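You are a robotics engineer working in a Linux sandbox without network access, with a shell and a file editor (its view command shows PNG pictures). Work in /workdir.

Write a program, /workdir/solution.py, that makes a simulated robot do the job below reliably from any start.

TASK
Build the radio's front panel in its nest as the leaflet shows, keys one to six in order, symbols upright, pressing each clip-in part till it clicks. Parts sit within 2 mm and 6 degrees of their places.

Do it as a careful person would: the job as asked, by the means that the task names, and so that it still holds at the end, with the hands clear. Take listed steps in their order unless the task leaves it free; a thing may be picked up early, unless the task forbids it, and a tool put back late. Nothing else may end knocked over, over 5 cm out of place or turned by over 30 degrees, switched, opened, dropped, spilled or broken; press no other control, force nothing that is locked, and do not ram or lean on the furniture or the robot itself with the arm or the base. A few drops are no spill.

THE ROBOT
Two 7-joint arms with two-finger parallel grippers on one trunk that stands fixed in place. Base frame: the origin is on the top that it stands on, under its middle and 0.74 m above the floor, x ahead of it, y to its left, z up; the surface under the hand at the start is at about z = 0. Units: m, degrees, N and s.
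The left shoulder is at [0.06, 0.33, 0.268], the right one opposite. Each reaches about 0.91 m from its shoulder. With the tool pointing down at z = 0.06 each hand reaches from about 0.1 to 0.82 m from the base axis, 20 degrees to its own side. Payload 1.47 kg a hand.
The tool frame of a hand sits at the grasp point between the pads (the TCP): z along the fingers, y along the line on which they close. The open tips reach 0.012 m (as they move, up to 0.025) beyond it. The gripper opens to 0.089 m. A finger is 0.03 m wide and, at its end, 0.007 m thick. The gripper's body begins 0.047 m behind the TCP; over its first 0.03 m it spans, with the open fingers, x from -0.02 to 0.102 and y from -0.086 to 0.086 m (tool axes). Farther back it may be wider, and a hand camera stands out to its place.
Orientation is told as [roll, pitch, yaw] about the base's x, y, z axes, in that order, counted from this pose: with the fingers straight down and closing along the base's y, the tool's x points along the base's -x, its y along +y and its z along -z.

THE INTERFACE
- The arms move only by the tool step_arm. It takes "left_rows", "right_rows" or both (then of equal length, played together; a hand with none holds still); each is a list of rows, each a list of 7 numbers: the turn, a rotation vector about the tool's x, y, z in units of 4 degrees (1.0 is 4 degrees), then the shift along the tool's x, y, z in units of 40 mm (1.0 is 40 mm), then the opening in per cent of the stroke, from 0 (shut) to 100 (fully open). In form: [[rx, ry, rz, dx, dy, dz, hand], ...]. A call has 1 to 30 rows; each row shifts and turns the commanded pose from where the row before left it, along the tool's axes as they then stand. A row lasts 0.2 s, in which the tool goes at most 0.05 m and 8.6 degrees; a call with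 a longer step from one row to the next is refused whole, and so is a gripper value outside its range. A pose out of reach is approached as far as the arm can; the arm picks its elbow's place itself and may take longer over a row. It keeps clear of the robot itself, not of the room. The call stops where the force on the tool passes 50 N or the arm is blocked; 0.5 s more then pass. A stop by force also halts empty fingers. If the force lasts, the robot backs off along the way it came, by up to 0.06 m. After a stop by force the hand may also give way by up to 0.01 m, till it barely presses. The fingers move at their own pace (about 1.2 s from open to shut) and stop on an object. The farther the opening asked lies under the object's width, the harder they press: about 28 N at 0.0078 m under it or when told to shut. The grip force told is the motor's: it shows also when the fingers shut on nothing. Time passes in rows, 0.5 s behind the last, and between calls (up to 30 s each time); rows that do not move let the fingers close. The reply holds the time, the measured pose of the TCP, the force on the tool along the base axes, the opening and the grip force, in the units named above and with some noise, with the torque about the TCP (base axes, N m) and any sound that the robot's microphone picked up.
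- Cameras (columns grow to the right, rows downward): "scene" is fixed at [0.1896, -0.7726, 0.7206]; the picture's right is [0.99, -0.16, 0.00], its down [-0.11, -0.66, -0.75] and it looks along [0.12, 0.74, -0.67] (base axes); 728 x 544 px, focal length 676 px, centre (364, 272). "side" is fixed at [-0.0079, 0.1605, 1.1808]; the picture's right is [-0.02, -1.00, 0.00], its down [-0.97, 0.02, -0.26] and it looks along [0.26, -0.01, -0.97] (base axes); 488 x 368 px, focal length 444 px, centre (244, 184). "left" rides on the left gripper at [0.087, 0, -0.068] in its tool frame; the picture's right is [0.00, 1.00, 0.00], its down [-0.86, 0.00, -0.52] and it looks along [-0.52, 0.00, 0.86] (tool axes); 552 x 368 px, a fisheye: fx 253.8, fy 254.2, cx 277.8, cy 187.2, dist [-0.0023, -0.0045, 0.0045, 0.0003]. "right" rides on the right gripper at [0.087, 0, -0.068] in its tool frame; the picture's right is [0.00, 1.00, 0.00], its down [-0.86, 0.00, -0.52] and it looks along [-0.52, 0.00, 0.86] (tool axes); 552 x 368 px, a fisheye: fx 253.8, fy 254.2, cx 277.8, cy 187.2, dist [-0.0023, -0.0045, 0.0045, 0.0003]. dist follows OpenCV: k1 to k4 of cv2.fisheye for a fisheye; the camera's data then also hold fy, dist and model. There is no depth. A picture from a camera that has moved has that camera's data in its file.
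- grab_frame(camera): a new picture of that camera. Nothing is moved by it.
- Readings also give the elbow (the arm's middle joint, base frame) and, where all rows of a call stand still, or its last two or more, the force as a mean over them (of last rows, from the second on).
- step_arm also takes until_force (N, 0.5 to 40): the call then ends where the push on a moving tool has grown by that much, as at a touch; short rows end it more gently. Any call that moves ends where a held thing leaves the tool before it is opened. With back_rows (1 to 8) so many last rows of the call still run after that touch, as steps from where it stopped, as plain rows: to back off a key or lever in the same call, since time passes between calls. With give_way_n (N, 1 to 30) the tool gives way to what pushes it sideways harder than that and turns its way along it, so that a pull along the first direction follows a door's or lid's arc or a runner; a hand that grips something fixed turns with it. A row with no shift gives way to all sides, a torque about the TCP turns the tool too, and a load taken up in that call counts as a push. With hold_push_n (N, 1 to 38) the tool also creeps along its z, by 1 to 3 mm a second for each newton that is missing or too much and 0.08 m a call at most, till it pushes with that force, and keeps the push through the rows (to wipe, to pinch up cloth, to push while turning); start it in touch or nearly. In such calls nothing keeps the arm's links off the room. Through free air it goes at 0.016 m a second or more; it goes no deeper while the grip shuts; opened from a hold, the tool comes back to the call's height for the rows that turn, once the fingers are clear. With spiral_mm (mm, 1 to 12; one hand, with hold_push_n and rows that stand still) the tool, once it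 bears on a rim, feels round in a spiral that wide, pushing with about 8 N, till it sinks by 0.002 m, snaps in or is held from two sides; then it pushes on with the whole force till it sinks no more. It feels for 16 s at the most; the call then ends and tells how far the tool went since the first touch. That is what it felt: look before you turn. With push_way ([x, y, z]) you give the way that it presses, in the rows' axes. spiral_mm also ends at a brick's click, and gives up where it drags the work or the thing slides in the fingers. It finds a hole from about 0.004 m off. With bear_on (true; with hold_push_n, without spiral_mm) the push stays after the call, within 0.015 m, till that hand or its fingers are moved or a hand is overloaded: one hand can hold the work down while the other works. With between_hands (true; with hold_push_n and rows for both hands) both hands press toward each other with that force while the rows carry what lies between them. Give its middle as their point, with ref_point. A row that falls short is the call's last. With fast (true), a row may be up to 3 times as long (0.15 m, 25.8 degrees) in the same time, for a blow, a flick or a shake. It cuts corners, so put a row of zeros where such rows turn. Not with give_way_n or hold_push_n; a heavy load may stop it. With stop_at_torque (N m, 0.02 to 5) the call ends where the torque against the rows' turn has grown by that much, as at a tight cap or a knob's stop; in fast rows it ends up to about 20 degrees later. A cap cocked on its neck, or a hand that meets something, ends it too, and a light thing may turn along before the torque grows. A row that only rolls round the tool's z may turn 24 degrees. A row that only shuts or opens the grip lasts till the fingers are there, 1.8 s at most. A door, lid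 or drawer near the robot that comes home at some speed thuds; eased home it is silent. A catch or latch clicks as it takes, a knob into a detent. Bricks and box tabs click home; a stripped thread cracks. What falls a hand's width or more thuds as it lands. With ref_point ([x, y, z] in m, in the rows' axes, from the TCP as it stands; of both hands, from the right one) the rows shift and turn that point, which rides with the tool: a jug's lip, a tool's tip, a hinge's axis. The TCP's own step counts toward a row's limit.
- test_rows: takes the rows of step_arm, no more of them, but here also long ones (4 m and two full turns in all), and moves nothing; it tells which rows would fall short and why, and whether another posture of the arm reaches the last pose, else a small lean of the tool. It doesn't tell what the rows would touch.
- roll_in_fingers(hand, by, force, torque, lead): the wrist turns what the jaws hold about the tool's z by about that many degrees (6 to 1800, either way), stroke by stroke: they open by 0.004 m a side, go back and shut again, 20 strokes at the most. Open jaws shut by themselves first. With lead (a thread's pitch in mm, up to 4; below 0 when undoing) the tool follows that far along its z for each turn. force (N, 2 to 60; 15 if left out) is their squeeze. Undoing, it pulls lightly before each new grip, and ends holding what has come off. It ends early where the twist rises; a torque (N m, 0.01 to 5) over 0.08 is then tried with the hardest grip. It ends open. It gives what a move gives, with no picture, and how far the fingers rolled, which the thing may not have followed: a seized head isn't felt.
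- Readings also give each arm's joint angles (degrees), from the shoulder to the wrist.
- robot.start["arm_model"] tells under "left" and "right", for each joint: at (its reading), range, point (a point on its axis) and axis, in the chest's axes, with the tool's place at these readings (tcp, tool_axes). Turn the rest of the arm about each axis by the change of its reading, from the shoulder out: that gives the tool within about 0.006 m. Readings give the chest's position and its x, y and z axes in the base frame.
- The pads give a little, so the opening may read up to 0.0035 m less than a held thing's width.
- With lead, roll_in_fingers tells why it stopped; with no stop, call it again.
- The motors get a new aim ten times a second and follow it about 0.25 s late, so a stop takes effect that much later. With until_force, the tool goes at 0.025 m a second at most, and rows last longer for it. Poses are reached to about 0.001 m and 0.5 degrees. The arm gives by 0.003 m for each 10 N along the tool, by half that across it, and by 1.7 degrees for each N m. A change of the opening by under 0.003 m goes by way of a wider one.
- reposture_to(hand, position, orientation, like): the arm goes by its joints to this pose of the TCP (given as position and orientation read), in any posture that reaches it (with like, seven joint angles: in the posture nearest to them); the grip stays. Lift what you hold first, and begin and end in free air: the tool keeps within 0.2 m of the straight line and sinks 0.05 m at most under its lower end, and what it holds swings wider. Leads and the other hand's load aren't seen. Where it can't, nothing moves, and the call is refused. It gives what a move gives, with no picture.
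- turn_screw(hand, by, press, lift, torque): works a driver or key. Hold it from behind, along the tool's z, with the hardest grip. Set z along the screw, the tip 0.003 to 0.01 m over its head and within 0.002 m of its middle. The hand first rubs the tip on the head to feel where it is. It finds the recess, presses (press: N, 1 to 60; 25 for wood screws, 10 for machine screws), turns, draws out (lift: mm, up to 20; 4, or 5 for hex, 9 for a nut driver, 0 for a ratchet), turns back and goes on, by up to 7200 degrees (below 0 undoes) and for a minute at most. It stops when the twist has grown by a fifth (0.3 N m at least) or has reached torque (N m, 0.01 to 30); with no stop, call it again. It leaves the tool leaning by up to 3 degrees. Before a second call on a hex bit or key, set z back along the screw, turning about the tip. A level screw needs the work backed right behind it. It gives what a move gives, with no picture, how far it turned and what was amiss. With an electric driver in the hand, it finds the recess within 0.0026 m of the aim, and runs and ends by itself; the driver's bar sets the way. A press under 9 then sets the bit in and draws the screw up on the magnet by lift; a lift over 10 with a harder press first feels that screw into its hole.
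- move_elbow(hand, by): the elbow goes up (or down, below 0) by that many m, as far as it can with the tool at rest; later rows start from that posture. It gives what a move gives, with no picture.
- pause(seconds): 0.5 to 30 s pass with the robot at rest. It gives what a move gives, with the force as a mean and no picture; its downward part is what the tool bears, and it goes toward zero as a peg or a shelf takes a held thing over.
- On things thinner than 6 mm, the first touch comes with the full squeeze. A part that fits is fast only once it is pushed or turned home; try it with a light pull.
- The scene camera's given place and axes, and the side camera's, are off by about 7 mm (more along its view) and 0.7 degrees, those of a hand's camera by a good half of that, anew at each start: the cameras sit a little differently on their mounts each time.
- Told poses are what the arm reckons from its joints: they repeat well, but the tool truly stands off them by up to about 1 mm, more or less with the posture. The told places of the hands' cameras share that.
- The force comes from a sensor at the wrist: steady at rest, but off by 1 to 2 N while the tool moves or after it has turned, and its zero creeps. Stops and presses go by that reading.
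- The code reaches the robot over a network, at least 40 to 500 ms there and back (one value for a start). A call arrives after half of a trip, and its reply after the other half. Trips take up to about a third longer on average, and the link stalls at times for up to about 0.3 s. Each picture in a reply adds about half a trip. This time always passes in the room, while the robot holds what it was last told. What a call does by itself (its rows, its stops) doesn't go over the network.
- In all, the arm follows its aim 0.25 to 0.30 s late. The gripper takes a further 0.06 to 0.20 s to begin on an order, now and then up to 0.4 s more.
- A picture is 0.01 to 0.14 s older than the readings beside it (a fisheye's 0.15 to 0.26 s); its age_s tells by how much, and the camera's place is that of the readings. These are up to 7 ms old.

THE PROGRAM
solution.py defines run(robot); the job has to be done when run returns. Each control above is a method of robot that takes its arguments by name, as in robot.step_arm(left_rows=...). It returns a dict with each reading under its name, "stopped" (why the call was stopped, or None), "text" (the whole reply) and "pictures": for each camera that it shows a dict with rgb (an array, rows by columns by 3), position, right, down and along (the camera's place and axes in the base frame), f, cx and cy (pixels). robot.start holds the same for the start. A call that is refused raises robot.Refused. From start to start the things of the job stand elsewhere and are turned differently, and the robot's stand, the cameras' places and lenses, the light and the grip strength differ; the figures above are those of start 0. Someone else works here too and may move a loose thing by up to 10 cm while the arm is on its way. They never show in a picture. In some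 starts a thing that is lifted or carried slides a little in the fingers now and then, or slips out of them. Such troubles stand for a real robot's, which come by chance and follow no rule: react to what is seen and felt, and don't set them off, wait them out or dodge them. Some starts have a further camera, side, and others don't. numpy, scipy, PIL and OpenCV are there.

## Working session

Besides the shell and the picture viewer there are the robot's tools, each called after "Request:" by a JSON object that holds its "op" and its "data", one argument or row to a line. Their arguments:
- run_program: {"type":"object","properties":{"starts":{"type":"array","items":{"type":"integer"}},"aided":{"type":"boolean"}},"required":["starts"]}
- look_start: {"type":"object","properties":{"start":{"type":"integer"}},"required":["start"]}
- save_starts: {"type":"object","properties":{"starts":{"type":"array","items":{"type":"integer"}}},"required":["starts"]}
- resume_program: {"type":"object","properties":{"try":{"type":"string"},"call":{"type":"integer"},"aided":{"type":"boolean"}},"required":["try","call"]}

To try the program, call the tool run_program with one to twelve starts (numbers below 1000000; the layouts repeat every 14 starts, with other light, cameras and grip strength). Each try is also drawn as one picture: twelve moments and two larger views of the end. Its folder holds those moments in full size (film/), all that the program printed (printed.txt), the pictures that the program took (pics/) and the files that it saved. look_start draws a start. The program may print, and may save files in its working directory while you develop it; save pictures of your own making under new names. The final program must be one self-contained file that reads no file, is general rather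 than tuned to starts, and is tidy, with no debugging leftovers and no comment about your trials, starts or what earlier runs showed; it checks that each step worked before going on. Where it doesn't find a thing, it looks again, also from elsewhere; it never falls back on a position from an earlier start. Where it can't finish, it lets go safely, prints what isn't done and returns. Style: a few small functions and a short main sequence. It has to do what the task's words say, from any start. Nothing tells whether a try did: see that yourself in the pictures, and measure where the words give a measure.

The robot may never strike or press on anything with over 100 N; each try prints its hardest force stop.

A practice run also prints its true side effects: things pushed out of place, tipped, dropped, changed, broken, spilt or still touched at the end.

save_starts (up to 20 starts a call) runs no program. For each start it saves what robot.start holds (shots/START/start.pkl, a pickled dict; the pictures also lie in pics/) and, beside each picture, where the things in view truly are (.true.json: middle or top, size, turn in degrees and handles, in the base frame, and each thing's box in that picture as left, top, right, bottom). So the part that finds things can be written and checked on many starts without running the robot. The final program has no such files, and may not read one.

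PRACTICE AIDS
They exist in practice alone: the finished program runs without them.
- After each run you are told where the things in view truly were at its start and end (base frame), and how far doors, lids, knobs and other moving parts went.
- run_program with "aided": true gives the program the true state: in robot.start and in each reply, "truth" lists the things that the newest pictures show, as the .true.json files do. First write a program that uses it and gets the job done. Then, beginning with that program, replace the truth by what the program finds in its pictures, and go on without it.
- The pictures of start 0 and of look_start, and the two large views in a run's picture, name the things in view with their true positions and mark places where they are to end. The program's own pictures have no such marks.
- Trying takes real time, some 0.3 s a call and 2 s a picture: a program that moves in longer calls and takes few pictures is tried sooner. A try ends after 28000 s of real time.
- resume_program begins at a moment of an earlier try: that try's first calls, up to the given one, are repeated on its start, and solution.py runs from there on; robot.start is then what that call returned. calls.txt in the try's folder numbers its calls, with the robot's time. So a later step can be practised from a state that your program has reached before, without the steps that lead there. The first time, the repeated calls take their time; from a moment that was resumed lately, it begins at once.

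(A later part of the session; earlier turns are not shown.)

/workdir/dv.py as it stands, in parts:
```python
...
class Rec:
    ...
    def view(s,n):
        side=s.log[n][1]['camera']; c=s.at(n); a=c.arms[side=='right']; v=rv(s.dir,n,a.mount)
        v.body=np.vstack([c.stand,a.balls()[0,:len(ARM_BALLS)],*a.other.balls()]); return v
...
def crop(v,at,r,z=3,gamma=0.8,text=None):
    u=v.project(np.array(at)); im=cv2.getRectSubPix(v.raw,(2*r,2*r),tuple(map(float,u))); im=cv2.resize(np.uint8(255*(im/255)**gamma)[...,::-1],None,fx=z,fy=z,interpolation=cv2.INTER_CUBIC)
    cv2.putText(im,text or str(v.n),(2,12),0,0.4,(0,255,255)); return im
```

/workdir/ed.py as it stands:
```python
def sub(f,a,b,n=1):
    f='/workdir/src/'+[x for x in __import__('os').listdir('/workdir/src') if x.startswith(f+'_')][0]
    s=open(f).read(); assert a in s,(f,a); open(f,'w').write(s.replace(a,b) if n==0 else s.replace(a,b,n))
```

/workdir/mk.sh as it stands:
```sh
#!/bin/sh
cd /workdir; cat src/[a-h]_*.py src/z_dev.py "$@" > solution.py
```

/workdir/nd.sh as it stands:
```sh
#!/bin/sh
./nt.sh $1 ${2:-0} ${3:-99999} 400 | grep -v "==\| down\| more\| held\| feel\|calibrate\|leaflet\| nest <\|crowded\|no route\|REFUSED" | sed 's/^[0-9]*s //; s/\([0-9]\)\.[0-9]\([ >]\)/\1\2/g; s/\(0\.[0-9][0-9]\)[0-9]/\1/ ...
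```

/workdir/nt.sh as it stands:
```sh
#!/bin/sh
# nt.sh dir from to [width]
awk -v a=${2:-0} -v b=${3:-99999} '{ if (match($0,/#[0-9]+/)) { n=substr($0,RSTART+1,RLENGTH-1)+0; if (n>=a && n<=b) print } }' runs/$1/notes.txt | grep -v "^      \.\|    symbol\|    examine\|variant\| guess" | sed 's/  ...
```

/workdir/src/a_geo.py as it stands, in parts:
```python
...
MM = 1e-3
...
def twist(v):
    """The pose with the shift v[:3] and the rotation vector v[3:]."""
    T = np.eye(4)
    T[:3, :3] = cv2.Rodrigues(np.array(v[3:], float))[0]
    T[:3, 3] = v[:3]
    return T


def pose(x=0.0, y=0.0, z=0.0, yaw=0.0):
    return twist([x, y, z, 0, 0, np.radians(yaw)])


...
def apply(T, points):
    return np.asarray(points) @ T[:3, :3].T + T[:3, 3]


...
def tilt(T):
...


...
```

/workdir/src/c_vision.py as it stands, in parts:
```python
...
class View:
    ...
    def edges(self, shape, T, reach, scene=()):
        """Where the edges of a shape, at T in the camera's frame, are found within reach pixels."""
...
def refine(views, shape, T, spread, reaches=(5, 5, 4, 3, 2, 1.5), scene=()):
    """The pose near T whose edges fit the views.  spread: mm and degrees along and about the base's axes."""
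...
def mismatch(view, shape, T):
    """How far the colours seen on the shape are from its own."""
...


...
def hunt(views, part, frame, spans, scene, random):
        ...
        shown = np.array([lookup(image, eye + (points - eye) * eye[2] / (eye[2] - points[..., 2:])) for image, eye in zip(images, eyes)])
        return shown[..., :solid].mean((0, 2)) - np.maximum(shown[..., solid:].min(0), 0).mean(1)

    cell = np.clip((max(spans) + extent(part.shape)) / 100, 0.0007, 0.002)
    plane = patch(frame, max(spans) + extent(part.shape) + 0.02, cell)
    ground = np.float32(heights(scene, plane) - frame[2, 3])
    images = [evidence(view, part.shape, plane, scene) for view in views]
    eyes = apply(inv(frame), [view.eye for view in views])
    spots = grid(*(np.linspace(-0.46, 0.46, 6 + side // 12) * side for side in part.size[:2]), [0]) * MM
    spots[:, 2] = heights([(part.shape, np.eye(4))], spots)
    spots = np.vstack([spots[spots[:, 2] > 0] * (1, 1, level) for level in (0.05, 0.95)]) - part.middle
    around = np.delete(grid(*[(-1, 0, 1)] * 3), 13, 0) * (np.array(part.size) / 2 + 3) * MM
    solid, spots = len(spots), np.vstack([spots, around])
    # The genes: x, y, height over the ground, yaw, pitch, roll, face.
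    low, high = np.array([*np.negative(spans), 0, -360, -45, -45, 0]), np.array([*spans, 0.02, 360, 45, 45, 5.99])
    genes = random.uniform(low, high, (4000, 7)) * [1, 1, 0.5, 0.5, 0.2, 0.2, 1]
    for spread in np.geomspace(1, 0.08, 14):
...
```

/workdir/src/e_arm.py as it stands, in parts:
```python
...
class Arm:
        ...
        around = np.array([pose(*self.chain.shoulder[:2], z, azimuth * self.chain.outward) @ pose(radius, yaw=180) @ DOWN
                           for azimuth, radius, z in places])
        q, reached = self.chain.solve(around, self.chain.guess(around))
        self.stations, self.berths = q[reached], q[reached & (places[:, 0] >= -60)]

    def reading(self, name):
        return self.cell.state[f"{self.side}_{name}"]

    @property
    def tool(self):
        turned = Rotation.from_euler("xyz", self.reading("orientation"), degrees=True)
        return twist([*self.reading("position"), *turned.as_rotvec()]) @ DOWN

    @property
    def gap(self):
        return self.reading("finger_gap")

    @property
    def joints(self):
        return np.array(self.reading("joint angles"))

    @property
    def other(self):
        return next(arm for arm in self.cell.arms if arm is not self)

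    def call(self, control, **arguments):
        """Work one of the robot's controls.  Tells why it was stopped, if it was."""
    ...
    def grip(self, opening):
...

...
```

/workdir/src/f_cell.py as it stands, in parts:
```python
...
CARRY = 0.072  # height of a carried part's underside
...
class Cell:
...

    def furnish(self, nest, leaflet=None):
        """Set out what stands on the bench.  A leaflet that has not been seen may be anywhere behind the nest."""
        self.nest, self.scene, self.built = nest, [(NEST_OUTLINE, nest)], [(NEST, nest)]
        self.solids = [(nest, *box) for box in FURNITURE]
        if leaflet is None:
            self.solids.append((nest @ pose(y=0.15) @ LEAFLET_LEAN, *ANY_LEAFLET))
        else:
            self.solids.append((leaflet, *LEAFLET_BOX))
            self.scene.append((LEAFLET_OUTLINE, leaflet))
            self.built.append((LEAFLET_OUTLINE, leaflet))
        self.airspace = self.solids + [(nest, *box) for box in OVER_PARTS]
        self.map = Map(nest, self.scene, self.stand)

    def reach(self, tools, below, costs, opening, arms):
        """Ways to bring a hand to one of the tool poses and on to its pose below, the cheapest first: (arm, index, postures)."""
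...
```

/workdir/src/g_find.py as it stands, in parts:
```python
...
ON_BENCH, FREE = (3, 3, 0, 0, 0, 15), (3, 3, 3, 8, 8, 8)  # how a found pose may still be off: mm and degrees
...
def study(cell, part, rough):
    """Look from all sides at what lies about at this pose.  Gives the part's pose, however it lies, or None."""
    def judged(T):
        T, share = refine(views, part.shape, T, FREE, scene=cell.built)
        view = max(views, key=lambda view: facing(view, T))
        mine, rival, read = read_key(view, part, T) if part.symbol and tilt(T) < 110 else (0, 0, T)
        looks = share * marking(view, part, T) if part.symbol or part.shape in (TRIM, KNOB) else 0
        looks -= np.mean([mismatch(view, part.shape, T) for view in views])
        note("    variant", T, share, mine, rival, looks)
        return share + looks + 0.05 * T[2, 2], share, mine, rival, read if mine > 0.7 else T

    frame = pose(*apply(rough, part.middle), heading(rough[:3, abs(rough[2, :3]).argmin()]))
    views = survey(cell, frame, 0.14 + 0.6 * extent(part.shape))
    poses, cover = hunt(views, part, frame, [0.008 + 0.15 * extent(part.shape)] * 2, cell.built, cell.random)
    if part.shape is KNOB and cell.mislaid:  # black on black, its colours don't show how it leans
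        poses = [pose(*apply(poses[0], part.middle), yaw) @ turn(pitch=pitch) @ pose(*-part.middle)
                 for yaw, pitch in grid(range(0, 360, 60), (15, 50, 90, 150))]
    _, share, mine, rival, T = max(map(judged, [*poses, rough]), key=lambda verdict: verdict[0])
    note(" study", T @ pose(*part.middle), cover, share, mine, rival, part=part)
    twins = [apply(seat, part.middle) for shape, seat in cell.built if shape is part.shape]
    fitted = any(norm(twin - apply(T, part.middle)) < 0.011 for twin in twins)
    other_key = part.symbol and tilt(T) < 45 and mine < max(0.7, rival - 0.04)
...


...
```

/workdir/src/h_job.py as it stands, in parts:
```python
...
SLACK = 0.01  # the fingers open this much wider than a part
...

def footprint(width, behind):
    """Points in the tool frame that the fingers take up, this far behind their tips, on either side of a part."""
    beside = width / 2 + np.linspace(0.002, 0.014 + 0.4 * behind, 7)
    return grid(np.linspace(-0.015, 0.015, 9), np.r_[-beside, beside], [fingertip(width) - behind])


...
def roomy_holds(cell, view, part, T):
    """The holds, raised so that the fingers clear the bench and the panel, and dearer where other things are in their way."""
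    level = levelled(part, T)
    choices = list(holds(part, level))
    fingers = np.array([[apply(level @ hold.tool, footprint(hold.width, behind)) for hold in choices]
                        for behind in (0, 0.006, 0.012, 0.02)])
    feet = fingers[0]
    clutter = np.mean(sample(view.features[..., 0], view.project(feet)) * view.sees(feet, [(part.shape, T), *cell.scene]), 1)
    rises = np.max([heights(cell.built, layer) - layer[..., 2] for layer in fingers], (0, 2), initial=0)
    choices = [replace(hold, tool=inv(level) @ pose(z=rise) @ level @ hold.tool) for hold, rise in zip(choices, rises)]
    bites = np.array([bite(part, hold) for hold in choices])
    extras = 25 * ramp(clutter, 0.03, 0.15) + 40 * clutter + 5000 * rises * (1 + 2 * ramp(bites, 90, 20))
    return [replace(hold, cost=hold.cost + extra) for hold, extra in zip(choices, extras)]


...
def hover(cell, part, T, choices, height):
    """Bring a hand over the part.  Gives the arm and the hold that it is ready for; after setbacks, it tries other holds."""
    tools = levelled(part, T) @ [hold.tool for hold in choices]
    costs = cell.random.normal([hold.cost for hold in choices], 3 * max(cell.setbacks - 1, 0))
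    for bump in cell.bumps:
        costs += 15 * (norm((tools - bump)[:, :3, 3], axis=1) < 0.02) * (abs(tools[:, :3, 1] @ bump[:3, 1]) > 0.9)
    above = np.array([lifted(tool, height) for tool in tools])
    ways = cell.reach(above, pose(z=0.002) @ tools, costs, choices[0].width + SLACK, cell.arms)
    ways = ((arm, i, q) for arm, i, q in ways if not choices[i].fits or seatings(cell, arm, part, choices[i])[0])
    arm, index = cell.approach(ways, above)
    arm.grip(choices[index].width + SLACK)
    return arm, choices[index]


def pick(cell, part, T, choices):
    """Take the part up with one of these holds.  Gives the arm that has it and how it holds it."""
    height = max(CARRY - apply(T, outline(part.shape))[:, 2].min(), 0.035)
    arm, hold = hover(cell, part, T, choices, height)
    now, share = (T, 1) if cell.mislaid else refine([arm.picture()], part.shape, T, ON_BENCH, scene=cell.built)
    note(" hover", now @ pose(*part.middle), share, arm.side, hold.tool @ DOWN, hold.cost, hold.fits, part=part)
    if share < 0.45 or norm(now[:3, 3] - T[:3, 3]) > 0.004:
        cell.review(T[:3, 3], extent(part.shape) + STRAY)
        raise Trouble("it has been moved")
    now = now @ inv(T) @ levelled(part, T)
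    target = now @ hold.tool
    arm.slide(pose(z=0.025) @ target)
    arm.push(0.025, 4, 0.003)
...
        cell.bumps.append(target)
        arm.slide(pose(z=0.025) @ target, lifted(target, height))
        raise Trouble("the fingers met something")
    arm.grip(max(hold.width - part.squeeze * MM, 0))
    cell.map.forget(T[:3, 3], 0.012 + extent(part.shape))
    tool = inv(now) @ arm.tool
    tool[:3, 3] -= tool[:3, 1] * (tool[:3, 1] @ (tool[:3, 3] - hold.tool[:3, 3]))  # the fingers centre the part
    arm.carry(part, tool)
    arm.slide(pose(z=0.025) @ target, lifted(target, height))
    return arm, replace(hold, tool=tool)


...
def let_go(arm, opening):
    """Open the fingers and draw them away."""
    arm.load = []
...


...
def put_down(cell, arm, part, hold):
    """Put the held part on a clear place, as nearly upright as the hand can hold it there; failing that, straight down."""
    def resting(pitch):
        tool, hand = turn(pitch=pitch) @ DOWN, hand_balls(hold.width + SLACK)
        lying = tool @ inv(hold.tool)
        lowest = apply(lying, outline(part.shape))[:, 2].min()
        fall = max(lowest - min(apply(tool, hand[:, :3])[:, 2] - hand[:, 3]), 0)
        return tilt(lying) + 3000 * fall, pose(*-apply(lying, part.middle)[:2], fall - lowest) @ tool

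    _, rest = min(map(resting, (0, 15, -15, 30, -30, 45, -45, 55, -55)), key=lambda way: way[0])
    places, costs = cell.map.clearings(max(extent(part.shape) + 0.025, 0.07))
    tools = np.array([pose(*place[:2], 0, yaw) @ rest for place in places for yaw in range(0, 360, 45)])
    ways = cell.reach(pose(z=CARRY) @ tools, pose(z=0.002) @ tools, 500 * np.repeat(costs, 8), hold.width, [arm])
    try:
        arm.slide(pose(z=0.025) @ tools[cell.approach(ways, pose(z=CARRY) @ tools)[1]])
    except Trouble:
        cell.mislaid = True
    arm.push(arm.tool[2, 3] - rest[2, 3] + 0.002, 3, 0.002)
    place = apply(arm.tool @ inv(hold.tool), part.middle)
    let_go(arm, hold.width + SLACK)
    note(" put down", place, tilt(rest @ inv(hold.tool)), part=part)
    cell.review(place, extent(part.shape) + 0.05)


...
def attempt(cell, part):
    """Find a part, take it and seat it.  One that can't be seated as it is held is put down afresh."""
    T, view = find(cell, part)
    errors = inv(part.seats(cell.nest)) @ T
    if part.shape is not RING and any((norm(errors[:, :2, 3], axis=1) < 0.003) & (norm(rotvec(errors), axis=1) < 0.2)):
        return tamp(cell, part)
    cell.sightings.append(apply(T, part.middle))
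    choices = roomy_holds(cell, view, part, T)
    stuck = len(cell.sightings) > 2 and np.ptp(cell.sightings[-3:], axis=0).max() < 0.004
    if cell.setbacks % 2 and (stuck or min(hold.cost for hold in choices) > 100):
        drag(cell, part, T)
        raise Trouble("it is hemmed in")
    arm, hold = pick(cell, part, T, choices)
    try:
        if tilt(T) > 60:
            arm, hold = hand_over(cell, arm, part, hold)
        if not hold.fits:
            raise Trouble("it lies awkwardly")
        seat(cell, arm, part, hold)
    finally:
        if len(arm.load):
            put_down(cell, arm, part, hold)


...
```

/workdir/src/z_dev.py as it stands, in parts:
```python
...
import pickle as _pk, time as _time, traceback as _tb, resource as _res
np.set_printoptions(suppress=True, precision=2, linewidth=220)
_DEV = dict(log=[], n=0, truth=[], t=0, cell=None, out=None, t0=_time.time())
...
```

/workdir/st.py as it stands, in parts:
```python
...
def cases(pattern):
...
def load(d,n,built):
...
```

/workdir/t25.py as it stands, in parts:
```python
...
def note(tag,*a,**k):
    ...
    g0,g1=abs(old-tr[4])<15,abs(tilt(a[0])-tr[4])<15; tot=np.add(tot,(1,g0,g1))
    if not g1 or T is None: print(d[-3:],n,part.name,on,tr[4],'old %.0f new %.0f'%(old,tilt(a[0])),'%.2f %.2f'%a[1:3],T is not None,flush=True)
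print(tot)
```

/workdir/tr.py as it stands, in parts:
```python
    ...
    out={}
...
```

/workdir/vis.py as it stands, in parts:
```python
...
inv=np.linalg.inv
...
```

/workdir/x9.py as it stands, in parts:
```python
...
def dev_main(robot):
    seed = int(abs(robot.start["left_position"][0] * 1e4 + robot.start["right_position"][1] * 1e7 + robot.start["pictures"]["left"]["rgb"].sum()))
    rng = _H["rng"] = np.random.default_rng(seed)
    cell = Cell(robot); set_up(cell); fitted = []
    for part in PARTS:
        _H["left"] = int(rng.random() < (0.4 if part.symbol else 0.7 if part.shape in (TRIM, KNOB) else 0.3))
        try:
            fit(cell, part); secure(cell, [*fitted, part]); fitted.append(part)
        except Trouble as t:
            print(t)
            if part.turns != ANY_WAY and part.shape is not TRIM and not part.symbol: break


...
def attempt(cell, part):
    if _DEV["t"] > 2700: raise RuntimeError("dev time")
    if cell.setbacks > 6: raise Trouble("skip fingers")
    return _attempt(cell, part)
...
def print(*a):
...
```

```bash
cd /workdir && ./nd.sh 031_start252 140 287 150 | grep "hover\|room\|!!"; echo; ./nd.sh 031_start260 483 804 150 | grep "hover\|room\|!!\|study\|nest s\|taker"; echo; ./nd.sh 031_start255 361 800 150 | grep "hover\|room\|!!\|study\|nest s\|taker" | grep -v skip;  echo; ./nd.sh 031_start258 857 1242 170 | grep "hover\|room\|!!\|study\|nest s\|taker" | head -14; ./nd.sh 031_start260 1032 1285 170 | grep "study\|nest s" | head
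```

```text
#146 hover <267 132 27|97 84 9> 1 right <-23 -1 9 | -90 0 60> 0.43 False T[268 132 28] 90 90
#150 room -0.00 <6 0 34|0 0 0>
#158 !! it lies awkwardly T[381 -59 8] -78 90
#177 hover <382 -59 7|118 89 -62> 0.93 right <-23 -0 25 | -0 60 180> -28.548 False T[381 -59 8] -78 90
#181 room -0.01 <-0 -9 34|0 0 90>
#190 !! it lies awkwardly T[ 95 151 10] 135 0
#212 hover <94 150 10|0 -1 133> 0.95 left <0 3 37 | 0 15 90> 27.895 False T[ 95 151 10] 135 0
#224 !! it lies awkwardly T[202 512 10] -90 0
#243 hover <201 511 9|0 0 -89> 0.95 left <0 9 34 | 0 0 90> 23.000 False T[202 512 10] -90 0
#255 !! it lies awkwardly T[274 404 10] -90 0
#275 hover <273 404 10|-0 0 -89> 0.95 right <9 0 37 | -0 15 -0> 7.895 True T[274 404 10] -90 0

#490 hover <523 -350 9|0 0 -67> 0.93 right <6 -0 34 | 0 0 180> 0.00 True T[ 523 -350 10] -69 0
#497 !! it is not in the fingers T[ 104 -408 7] -41 90
#512 nest search <276 -215 32|-90 0 -45> 0.31 T[ 104 -408 7] -41 90
#525 study <278 -222 30|147 -82 173> 0.13 0.70 0.32 0.38 T[ 104 -408 7] -41 90
#563 study <343 -517 13|-78 2 128> 0.74 0.31 0.29 0.51 T[ 104 -408 7] -41 90
#576 !! it is not to be seen T[ 104 -408 7] -41 90
#588 nest search <255 -196 30|-82 3 135> 0.31 T[ 104 -408 7] -41 90
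#600 study <258 -201 31|87 -82 48> 0.36 0.77 0.40 0.55 T[ 104 -408 7] -41 90
#600 nest search <234 -174 32|-86 2 134> 0.29 T[ 104 -408 7] -41 90
#612 study <234 -176 30|3 -0 -133> 0.37 0.60 0.33 0.42 T[ 104 -408 7] -41 90
#630 study <401 -451 12|-4 -82 160> 0.73 0.34 0.30 0.40 T[ 104 -408 7] -41 90
#664 study <104 -407 7|-88 3 -41> 0.69 0.88 0.61 0.55 T[ 104 -408 7] -41 90
#668 hover <104 -407 7|-88 3 -43> 0.82 right <16 -24 9 | -90 0 -150> 0.44 False T[ 104 -408 7] -41 90
#672 room -0.00 <-9 0 34|0 0 0>
#680 !! it lies awkwardly T[ 457 -347 7] 2 90
#695 study <457 -347 7|-90 0 2> 0.68 0.80 0.90 0.75 T[ 457 -347 7] 2 90
#699 hover <457 -346 7|-90 0 1> 0.75 right <0 -20 18 | 90 90 0> -18.470 False T[ 457 -347 7] 2 90
#703 room -0.00 <0 9 34|0 0 -90>
#711 !! it lies awkwardly T[ 300 -392 7] 0 90
#726 study <300 -391 6|-89 -0 -0> 0.74 0.82 0.89 0.71 T[ 300 -392 7] 0 90
#730 hover <300 -391 6|-89 -0 0> 0.83 right <-0 -20 18 | 90 90 0> -18.470 False T[ 300 -392 7] 0 90
#734 room -0.00 <0 9 34|0 0 -90>
#742 !! it lies awkwardly T[ 453 -341 7] 1 90
#757 study <452 -341 7|-91 0 1> 0.66 0.73 0.90 0.75 T[ 453 -341 7] 1 90
#761 hover <452 -340 7|-91 0 0> 0.85 right <-0 -20 18 | 90 90 0> -18.331 False T[ 453 -341 7] 1 90
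#765 room -0.00 <0 9 34|0 0 -90>
#773 !! it lies awkwardly T[ 301 -392 7] 0 90
#788 study <300 -391 7|-90 0 0> 0.70 0.81 0.88 0.72 T[ 301 -392 7] 0 90
#792 hover <300 -390 7|-90 0 -0> 0.76 right <0 -23 21 | -0 75 -90> -24.046 False T[ 301 -392 7] 0 90
#796 room -0.00 <0 9 34|0 0 -90>
#804 !! it lies awkwardly T[ 453 -353 10] -1 0
#804 !! skip fingers T[ 453 -353 10] -1 0
#804 !! skip fingers T[ 453 -353 10] -1 0
#804 !! skip fingers T[ 453 -353 10] -1 0
#804 !! skip fingers T[ 453 -353 10] -1 0
#804 !! skip fingers T[ 453 -353 10] -1 0

#369 hover <224 -57 9|0 0 -96> 0.94 right <6 -0 34 | 0 0 180> 0.00 True T[224 -57 10] -96 0
#376 !! it is not in the fingers T[238 158 34] 50 42
#388 nest search <239 158 28|-84 -1 90> 0.77 T[238 158 34] 50 42
#400 study <241 159 26|-0 1 -90> 0.83 0.56 0.37 0.36 T[238 158 34] 50 42
#418 study <493 -121 14|-8 -65 154> 0.76 0.29 0.55 0.57 T[238 158 34] 50 42
#462 study <128 306 14|-65 -0 -77> 0.20 0.45 0.47 0.39 T[238 158 34] 50 42
#473 !! it is not to be seen T[238 158 34] 50 42
#485 nest search <240 159 30|-95 18 -93> 0.84 T[238 158 34] 50 42
#497 study <239 158 31|92 69 1> 0.82 0.45 0.32 0.36 T[238 158 34] 50 42
#506 hover <239 158 31|92 69 1> 1 right <-28 3 9 | -180 90 0> 46.636 False T[238 158 34] 50 42
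#509 !! the fingers met something T[239 158 34] 49 40
#521 nest search <240 159 28|-97 3 -92> 0.79 T[239 158 34] 49 40
#533 study <240 160 28|-9 0 -90> 0.86 0.52 0.36 0.36 T[239 158 34] 49 40
#533 nest search <244 142 30|-76 -0 92> 0.24 T[239 158 34] 49 40
#545 study <239 157 32|135 75 55> 0.66 0.34 0.31 0.32 T[239 158 34] 49 40
#545 nest search <241 181 30|-95 0 -90> 0.24 T[239 158 34] 49 40
#557 study <242 181 32|-5 4 -89> 0.45 0.52 0.44 0.39 T[239 158 34] 49 40
#578 study <492 -121 14|-72 -4 -116> 0.75 0.27 0.53 0.55 T[239 158 34] 49 40
#600 study <379 -108 7|-8 -12 -135> 0.74 0.30 0.36 0.48 T[239 158 34] 49 40
#658 study <350 551 7|-13 -12 -104> 0.42 0.37 0.23 0.39 T[239 158 34] 49 40
#676 study <342 393 3|90 58 -91> 0.70 0.40 0.27 0.29 T[239 158 34] 49 40
#680 hover <342 393 3|90 58 -94> 0.52 left <-22 12 9 | 90 0 -105> 36.579 False T[239 158 34] 49 40
#683 !! the fingers met something T[239 158 34] 49 40
#698 study <345 521 12|-0 7 177> 0.35 0.33 0.49 0.45 T[239 158 34] 49 40
#713 study <345 495 9|0 -9 -1> 0.34 0.40 0.49 0.50 T[239 158 34] 49 40
#731 !! it is not to be seen T[239 158 34] 49 40
#744 nest search <242 159 29|82 -12 94> 0.83 T[239 158 34] 49 40
#756 study <240 158 29|-87 -15 -2> 0.85 0.46 0.27 0.28 T[239 158 34] 49 40
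#761 hover <240 158 29|-87 -15 -2> 1 left <17 -30 9 | 90 0 30> 93.937 False T[239 158 34] 49 40
#766 !! it is not in the fingers T[241 159 34] 55 48
#778 nest search <241 159 29|-95 6 93> 0.80 T[241 159 34] 55 48
#790 study <240 158 31|25 -80 70> 0.84 0.45 0.24 0.42 T[241 159 34] 55 48
#795 hover <240 158 31|25 -80 70> 1 left <22 0 12 | 0 75 0> -21.131 False T[241 159 34] 55 48
#800 !! it is not in the fingers T[241 160 32] 7 41

#864 hover <550 -529 9|0 0 7> 0.78 right <-0 0 32 | 0 0 36> 0.00 True T[ 204 -127 48] 161 0 T[ 551 -530 10] -168 0
#871 !! it is not in the fingers T[ 204 -127 48] 161 0 T[ 322 -225 49] -84 90
#883 nest search <315 -210 55|-42 -81 88> 0.18 T[ 204 -127 48] 161 0 T[ 322 -225 49] -84 90
#895 study <315 -217 56|-175 22 -121> 0.17 0.60 0 0 T[ 204 -127 48] 161 0 T[ 322 -225 49] -84 90
#946 !! it is not to be seen T[ 204 -127 48] 161 0 T[ 322 -225 49] -84 90
#962 nest search <318 -216 49|-155 -87 -147> 0.14 T[ 204 -127 48] 161 0 T[ 322 -225 49] -84 90
#974 study <319 -215 44|179 79 62> 0.18 0.50 0 0 T[ 204 -127 48] 161 0 T[ 322 -225 49] -84 90
#974 nest search <249 -148 49|113 -83 -74> 0.15 T[ 204 -127 48] 161 0 T[ 322 -225 49] -84 90
#986 study <249 -151 44|86 -6 130> 0.08 0.34 0 0 T[ 204 -127 48] 161 0 T[ 322 -225 49] -84 90
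#1037 !! it is not to be seen T[ 204 -127 48] 161 0 T[ 322 -225 49] -84 90
#1049 nest search <318 -217 48|85 -0 147> 0.14 T[ 204 -127 48] 161 0 T[ 322 -225 49] -84 90
#1061 study <318 -219 47|-167 84 -107> 0.18 0.42 0 0 T[ 204 -127 48] 161 0 T[ 322 -225 49] -84 90
#1061 nest search <248 -147 49|88 -2 133> 0.13 T[ 204 -127 48] 161 0 T[ 322 -225 49] -84 90
#1073 study <248 -148 51|-175 78 55> 0.13 0.46 0 0 T[ 204 -127 48] 161 0 T[ 322 -225 49] -84 90
#1063 nest search <323 -216 55|85 0 -42> 0.16 T[ 343 -518 10] -27 0 T[ 336 -229 49] -78 90
#1078 study <342 -517 9|1 -1 9> 0.86 0.75 0 0 T[ 343 -518 10] -27 0 T[ 336 -229 49] -78 90
#1212 nest search <335 -229 48|90 2 129> 0.13 T[ 204 -127 48] 21 0 T[ 336 -229 49] -78 90
```

```bash
cd /workdir && cat > t23.py <<'E'
from dv import *
ims=[]
for d,ns,at in (('031_start255',(391,394,397,400),(0.238,0.158,0.034)),('031_start258',(965,968,971,974),(0.322,-0.225,0.049))):
    R=Rec(d); row=[]
    for n in ns:
        n=min(R.pics,key=lambda p:abs(p-n)); v=R.view(n); v.n=n; row.append(crop(v,at,50,3,0.6))
    ims.append(np.hstack(row)); print(apply(inv(R.cell.nest),at)*1000)
cv2.imwrite('v/a.png',np.vstack(ims))
E
python3 t23.py
```

```text
[ 12.06 -48.67  34.  ]
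[ 56.61 -18.34  49.  ]
```

View /workdir/v/a.png

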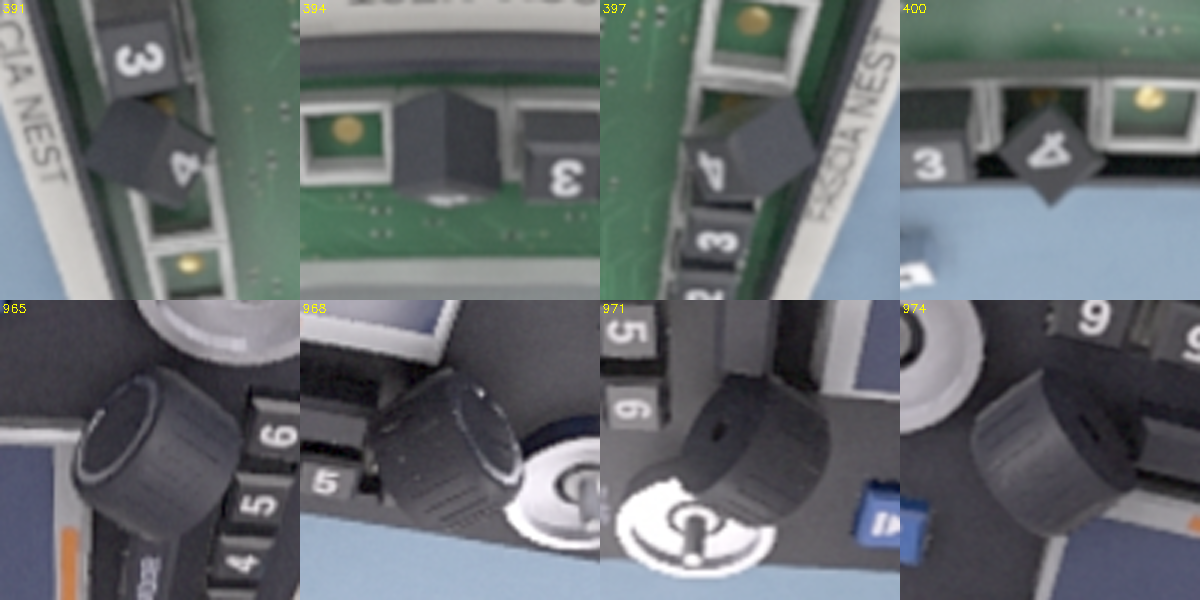

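```bash
cd /workdir && cat > t28.py <<'E'
from st import *
rng=np.random.default_rng(1)
sel=[('255',400),('258',895),('255',497),('258',974),('255',756),('258',1061),('255',790),('258',986)][int(sys.argv[1])::2]
for d,n,part,built,rough,on,tr,txt in cases('031*'):
    if (d[-3:],n) not in sel: continue
    c,views=load(d,n,built)
    def judged(T):
        T,share=refine(views,part.shape,T,FREE,scene=c.built)
        looks=-np.mean([mismatch(v,part.shape,T) for v in views])
        cnt=sum(len(v.edges(part.shape,inv(v.camera)@T,1.5,c.built)[0]) for v in views)
        return share+looks,share,T,cnt
    t0=time.time()
    out=[judged(twist([*(tr[:3]/1000 if n!=986 else apply(rough,part.middle))+rng.normal(0,0.002,3),*r])@pose(*-part.middle)) for r in Rotation.random(40,rng).as_rotvec()]
    out.sort(key=lambda o:-o[0])
    print(d[-12:],n,tr,'%.0fs'%(time.time()-t0))
    for o in out[:5]: print('     %.2f %.2f'%o[:2],o[3],apply(o[2],part.middle)*1000,np.sort(abs(o[2][2,:3])),'%.0f'%tilt(o[2]))
E
(python3 t28.py 0 > /tmp/o1 & python3 t28.py 1 > /tmp/o2; wait; cat /tmp/o1 /tmp/o2 | cut -c1-120)
```

```text
031_start255 400 [238. 158.  34.  50.  42.] 7s
     0.38 0.45 132 [238.15 157.68  32.58] [0.35 0.56 0.75] 124
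     0.36 0.40 136 [237.59 157.26  33.14] [0.37 0.54 0.76] 58
     0.36 0.42 179 [239.53 158.07  32.6 ] [0.03 0.36 0.93] 92
     0.35 0.40 132 [238.13 156.96  32.19] [0.28 0.53 0.8 ] 58
     0.35 0.45 168 [237.33 157.07  34.  ] [0.56 0.56 0.62] 124
031_start255 497 [238. 158.  34.  50.  42.] 7s
     0.42 0.46 132 [238.06 157.9   32.13] [0.36 0.53 0.76] 58
     0.41 0.45 180 [238.85 157.48  32.09] [0.2  0.35 0.91] 79
     0.37 0.42 157 [239.7  157.47  32.36] [0.18 0.37 0.91] 80
     0.34 0.40 162 [239.14 157.9   31.17] [0.15 0.34 0.93] 81
     0.34 0.40 197 [238.41 157.62  32.76] [0.42 0.62 0.66] 51
031_start255 756 [239. 158.  34.  49.  40.] 5s
     0.37 0.44 169 [239.44 157.88  31.03] [0.03 0.64 0.77] 130
     0.35 0.40 125 [240.88 158.78  28.58] [0.03 0.04 1.  ] 92
     0.34 0.40 117 [241.8  159.47  27.1 ] [0.05 0.1  0.99] 87
     0.33 0.38 169 [239.66 157.64  31.08] [0.18 0.67 0.72] 80
     0.33 0.39 149 [238.51 158.81  33.02] [0.23 0.6  0.77] 53
031_start255 790 [241. 159.  34.  55.  48.] 5s
     0.55 0.61 158 [240.3  158.72  33.36] [0.42 0.63 0.65] 50
     0.54 0.63 172 [240.03 158.7   33.15] [0.39 0.65 0.65] 131
     0.39 0.49 166 [241.34 159.08  32.26] [0.28 0.66 0.7 ] 131
     0.39 0.44 130 [240.42 158.08  30.59] [0.27 0.36 0.89] 27
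     0.35 0.40 154 [240.5  158.56  32.36] [0.21 0.6  0.78] 53
031_start258 895 [ 322. -225.   49.  -84.   90.] 30s
     0.75 0.76 49 [ 320.61 -225.16   49.17] [0.47 0.58 0.66] 131
     0.74 0.75 44 [ 318.3  -224.01   50.92] [0.16 0.51 0.84] 147
     0.68 0.69 49 [ 322.52 -224.76   47.5 ] [0.02 0.29 0.96] 163
     0.66 0.67 80 [ 322.51 -225.22   48.57] [0.26 0.46 0.85] 105
     0.66 0.67 53 [ 321.25 -225.99   49.45] [0.01 0.17 0.99] 170
031_start258 974 [ 322. -225.   49.  -84.   90.] 20s
     0.78 0.78 49 [ 318.75 -224.01   50.69] [0.37 0.47 0.8 ] 143
     0.66 0.67 72 [ 319.21 -224.53   52.93] [0.1  0.5  0.86] 149
     0.52 0.53 79 [ 321.41 -224.84   49.18] [0.05 0.36 0.93] 111
     0.52 0.52 65 [ 321.48 -224.36   50.7 ] [0.25 0.65 0.72] 131
     0.50 0.51 122 [ 321.52 -224.73   49.85] [0.14 0.17 0.97] 98
031_start258 986 [ 204. -127.   48.  161.    0.] 20s
     0.58 0.61 68 [ 247.05 -151.67   47.29] [0.14 0.59 0.79] 143
     0.47 0.59 92 [ 250.79 -147.46   49.15] [0.12 0.53 0.84] 122
     0.47 0.56 86 [ 250.18 -152.7    50.1 ] [0.38 0.43 0.82] 112
     0.46 0.57 81 [ 251.2  -153.14   50.65] [0.33 0.37 0.87] 112
     0.45 0.51 79 [ 247.64 -149.73   48.67] [0.33 0.53 0.78] 122
031_start258 1061 [ 322. -225.   49.  -84.   90.] 25s
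     0.61 0.62 76 [ 321.25 -225.7    49.15] [0.1  0.15 0.98] 170
     0.61 0.62 79 [ 321.19 -225.72   49.17] [0.12 0.14 0.98] 169
     0.60 0.61 63 [ 319.65 -224.72   52.74] [0.29 0.44 0.85] 148
     0.60 0.60 41 [ 321.68 -221.49   46.48] [0.01 0.56 0.83] 146
     0.57 0.58 79 [ 321.14 -225.74   49.31] [0.13 0.14 0.98] 169
```

```bash
cd /workdir && python3 - <<'E'
from ed import sub
sub('c','6 + side // 12','6 + min(side // 12, 10)')
sub('g','< 0.011 for twin','< 0.0135 for twin')
sub('g','''    return T if share > max(0.38, 1 - 2 * cover) and not fitted and not other_key else None
''','''    enough = max(0.38, 1.07 - 2 * cover - 0.07 * min(cell.setbacks, 4))
    return T if share > enough and not fitted and not other_key else None
''')
sub('f','''    def furnish(self, nest''','''    @property
    def retries(self):
        """How often the part in work has been found before where it is now."""
        return sum(norm(place - self.sightings[-1]) < 0.008 for place in self.sightings[-1 - self.setbacks:-1])

    @property
    def doubt(self):
        """How much wider to reach, every other time, for a part that lies on the nest, where it is hard to make out."""
        return 0.016 if self.mislaid and self.setbacks % 2 == 0 else 0

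    def furnish(self, nest''')
sub('h','def footprint(width, behind):','def footprint(width, doubt, behind):')
sub('h','0.014 + 0.4 * behind','0.014 + doubt / 2 + 0.4 * behind')
sub('h','footprint(hold.width, behind)','footprint(hold.width, cell.doubt, behind)')
sub('h','after setbacks, it tries other holds','after failures, it tries other holds')
sub('h','3 * max(cell.setbacks - 1, 0)','4 * cell.retries')
sub('h','arm.grip(choices[index].width + SLACK)','arm.grip(choices[index].width + SLACK + cell.doubt)')
sub('h','    arm.grip(max(hold.width - part.squeeze * MM, 0))\n    cell.map','    arm.grip(max(hold.width - part.squeeze * MM - cell.doubt, 0))\n    cell.map')
sub('h','''    stuck = len(cell.sightings) > 2 and np.ptp(cell.sightings[-3:], axis=0).max() < 0.004
    if cell.setbacks % 2 and (stuck or min''','''    if cell.setbacks % 2 and (cell.retries > 1 or min''')
sub('h','''    ways = cell.reach(pose(z=CARRY) @ tools, pose(z=0.002) @ tools, 500 * np.repeat(costs, 8), hold.width, [arm])
''','''    outward = (tools[:, :3, 3] - arm.chain.shoulder)[:, :2]
    averted = np.sum((tools @ inv(hold.tool))[:, :2, 2] * outward, 1) / norm(outward, axis=1)  # its top had best face the arm
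    ways = cell.reach(pose(z=CARRY) @ tools, pose(z=0.002) @ tools, 500 * np.repeat(costs, 8) + 6 * averted, hold.width, [arm])
''')
sub('h','    let_go(arm, hold.width + SLACK)\n    note(" put down"','    let_go(arm, max(hold.width, arm.gap) + SLACK)\n    note(" put down"')
E
grep -n "mislaid" src/*.py | cut -c1-150; sed -i 's/if cell.setbacks > 6: raise/if cell.setbacks > 9: raise/; s/(0.4 if part.symbol else 0.7 if part.shape in (TRIM, KNOB) else 0.3)/(0.25 if part.symbol else 0.8 if part.shape in (BEZEL, KNOB) else 0.3)/' x9.py; python3 mock.py 0 /workdir/x9.py 2>&1 | tail -8
```

```text
src/e_arm.py:59:            self.aim, self.load, self.cell.mislaid = self.tool, [], True
src/e_arm.py:67:        self.load, self.cell.mislaid = np.c_[apply(inv(tool), spots), np.full(len(spots), 0.01)], False
src/f_cell.py:92:        self.setbacks, self.mislaid, self.fallen = 0, False, False
src/f_cell.py:104:        return 0.016 if self.mislaid and self.setbacks % 2 == 0 else 0
src/g_find.py:124:    if part.shape is KNOB and cell.mislaid:  # black on black, its colours don't show how it leans
src/g_find.py:173:    cell.fallen |= cell.mislaid
src/g_find.py:174:    if cell.mislaid and (T := search_nest(cell, part)) is not None:
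src/g_find.py:176:    visited, cell.mislaid = [], False
src/g_find.py:192:    cell.mislaid = True
src/h_job.py:104:    now, share = (T, 1) if cell.mislaid else refine([arm.picture()], part.shape, T, ON_BENCH, scene=cell.built)
src/h_job.py:113:    if arm.tool[2, 3] > target[2, 3] + (2 + 3 * cell.mislaid - min(part.tips[2], 0)) * MM:
src/h_job.py:202:        cell.mislaid = True
src/h_job.py:242:        cell.mislaid = True  # its twin may be in the way
src/h_job.py:266:    cell.mislaid = abs(arm.tool[2, 3] - top[2, 3]) > 0.002
src/h_job.py:268:    if cell.mislaid:
dev: robot time 689.6 real 352 cpu 429 MB 478
```

```bash
cd /workdir && sed -i 's/^np.set_printoptions(suppress=True, precision=2, linewidth=220)/&; import warnings; warnings.filterwarnings("ignore", "Gimbal")/' src/z_dev.py && ./mk.sh x9.py
```

```text
(no output)
```

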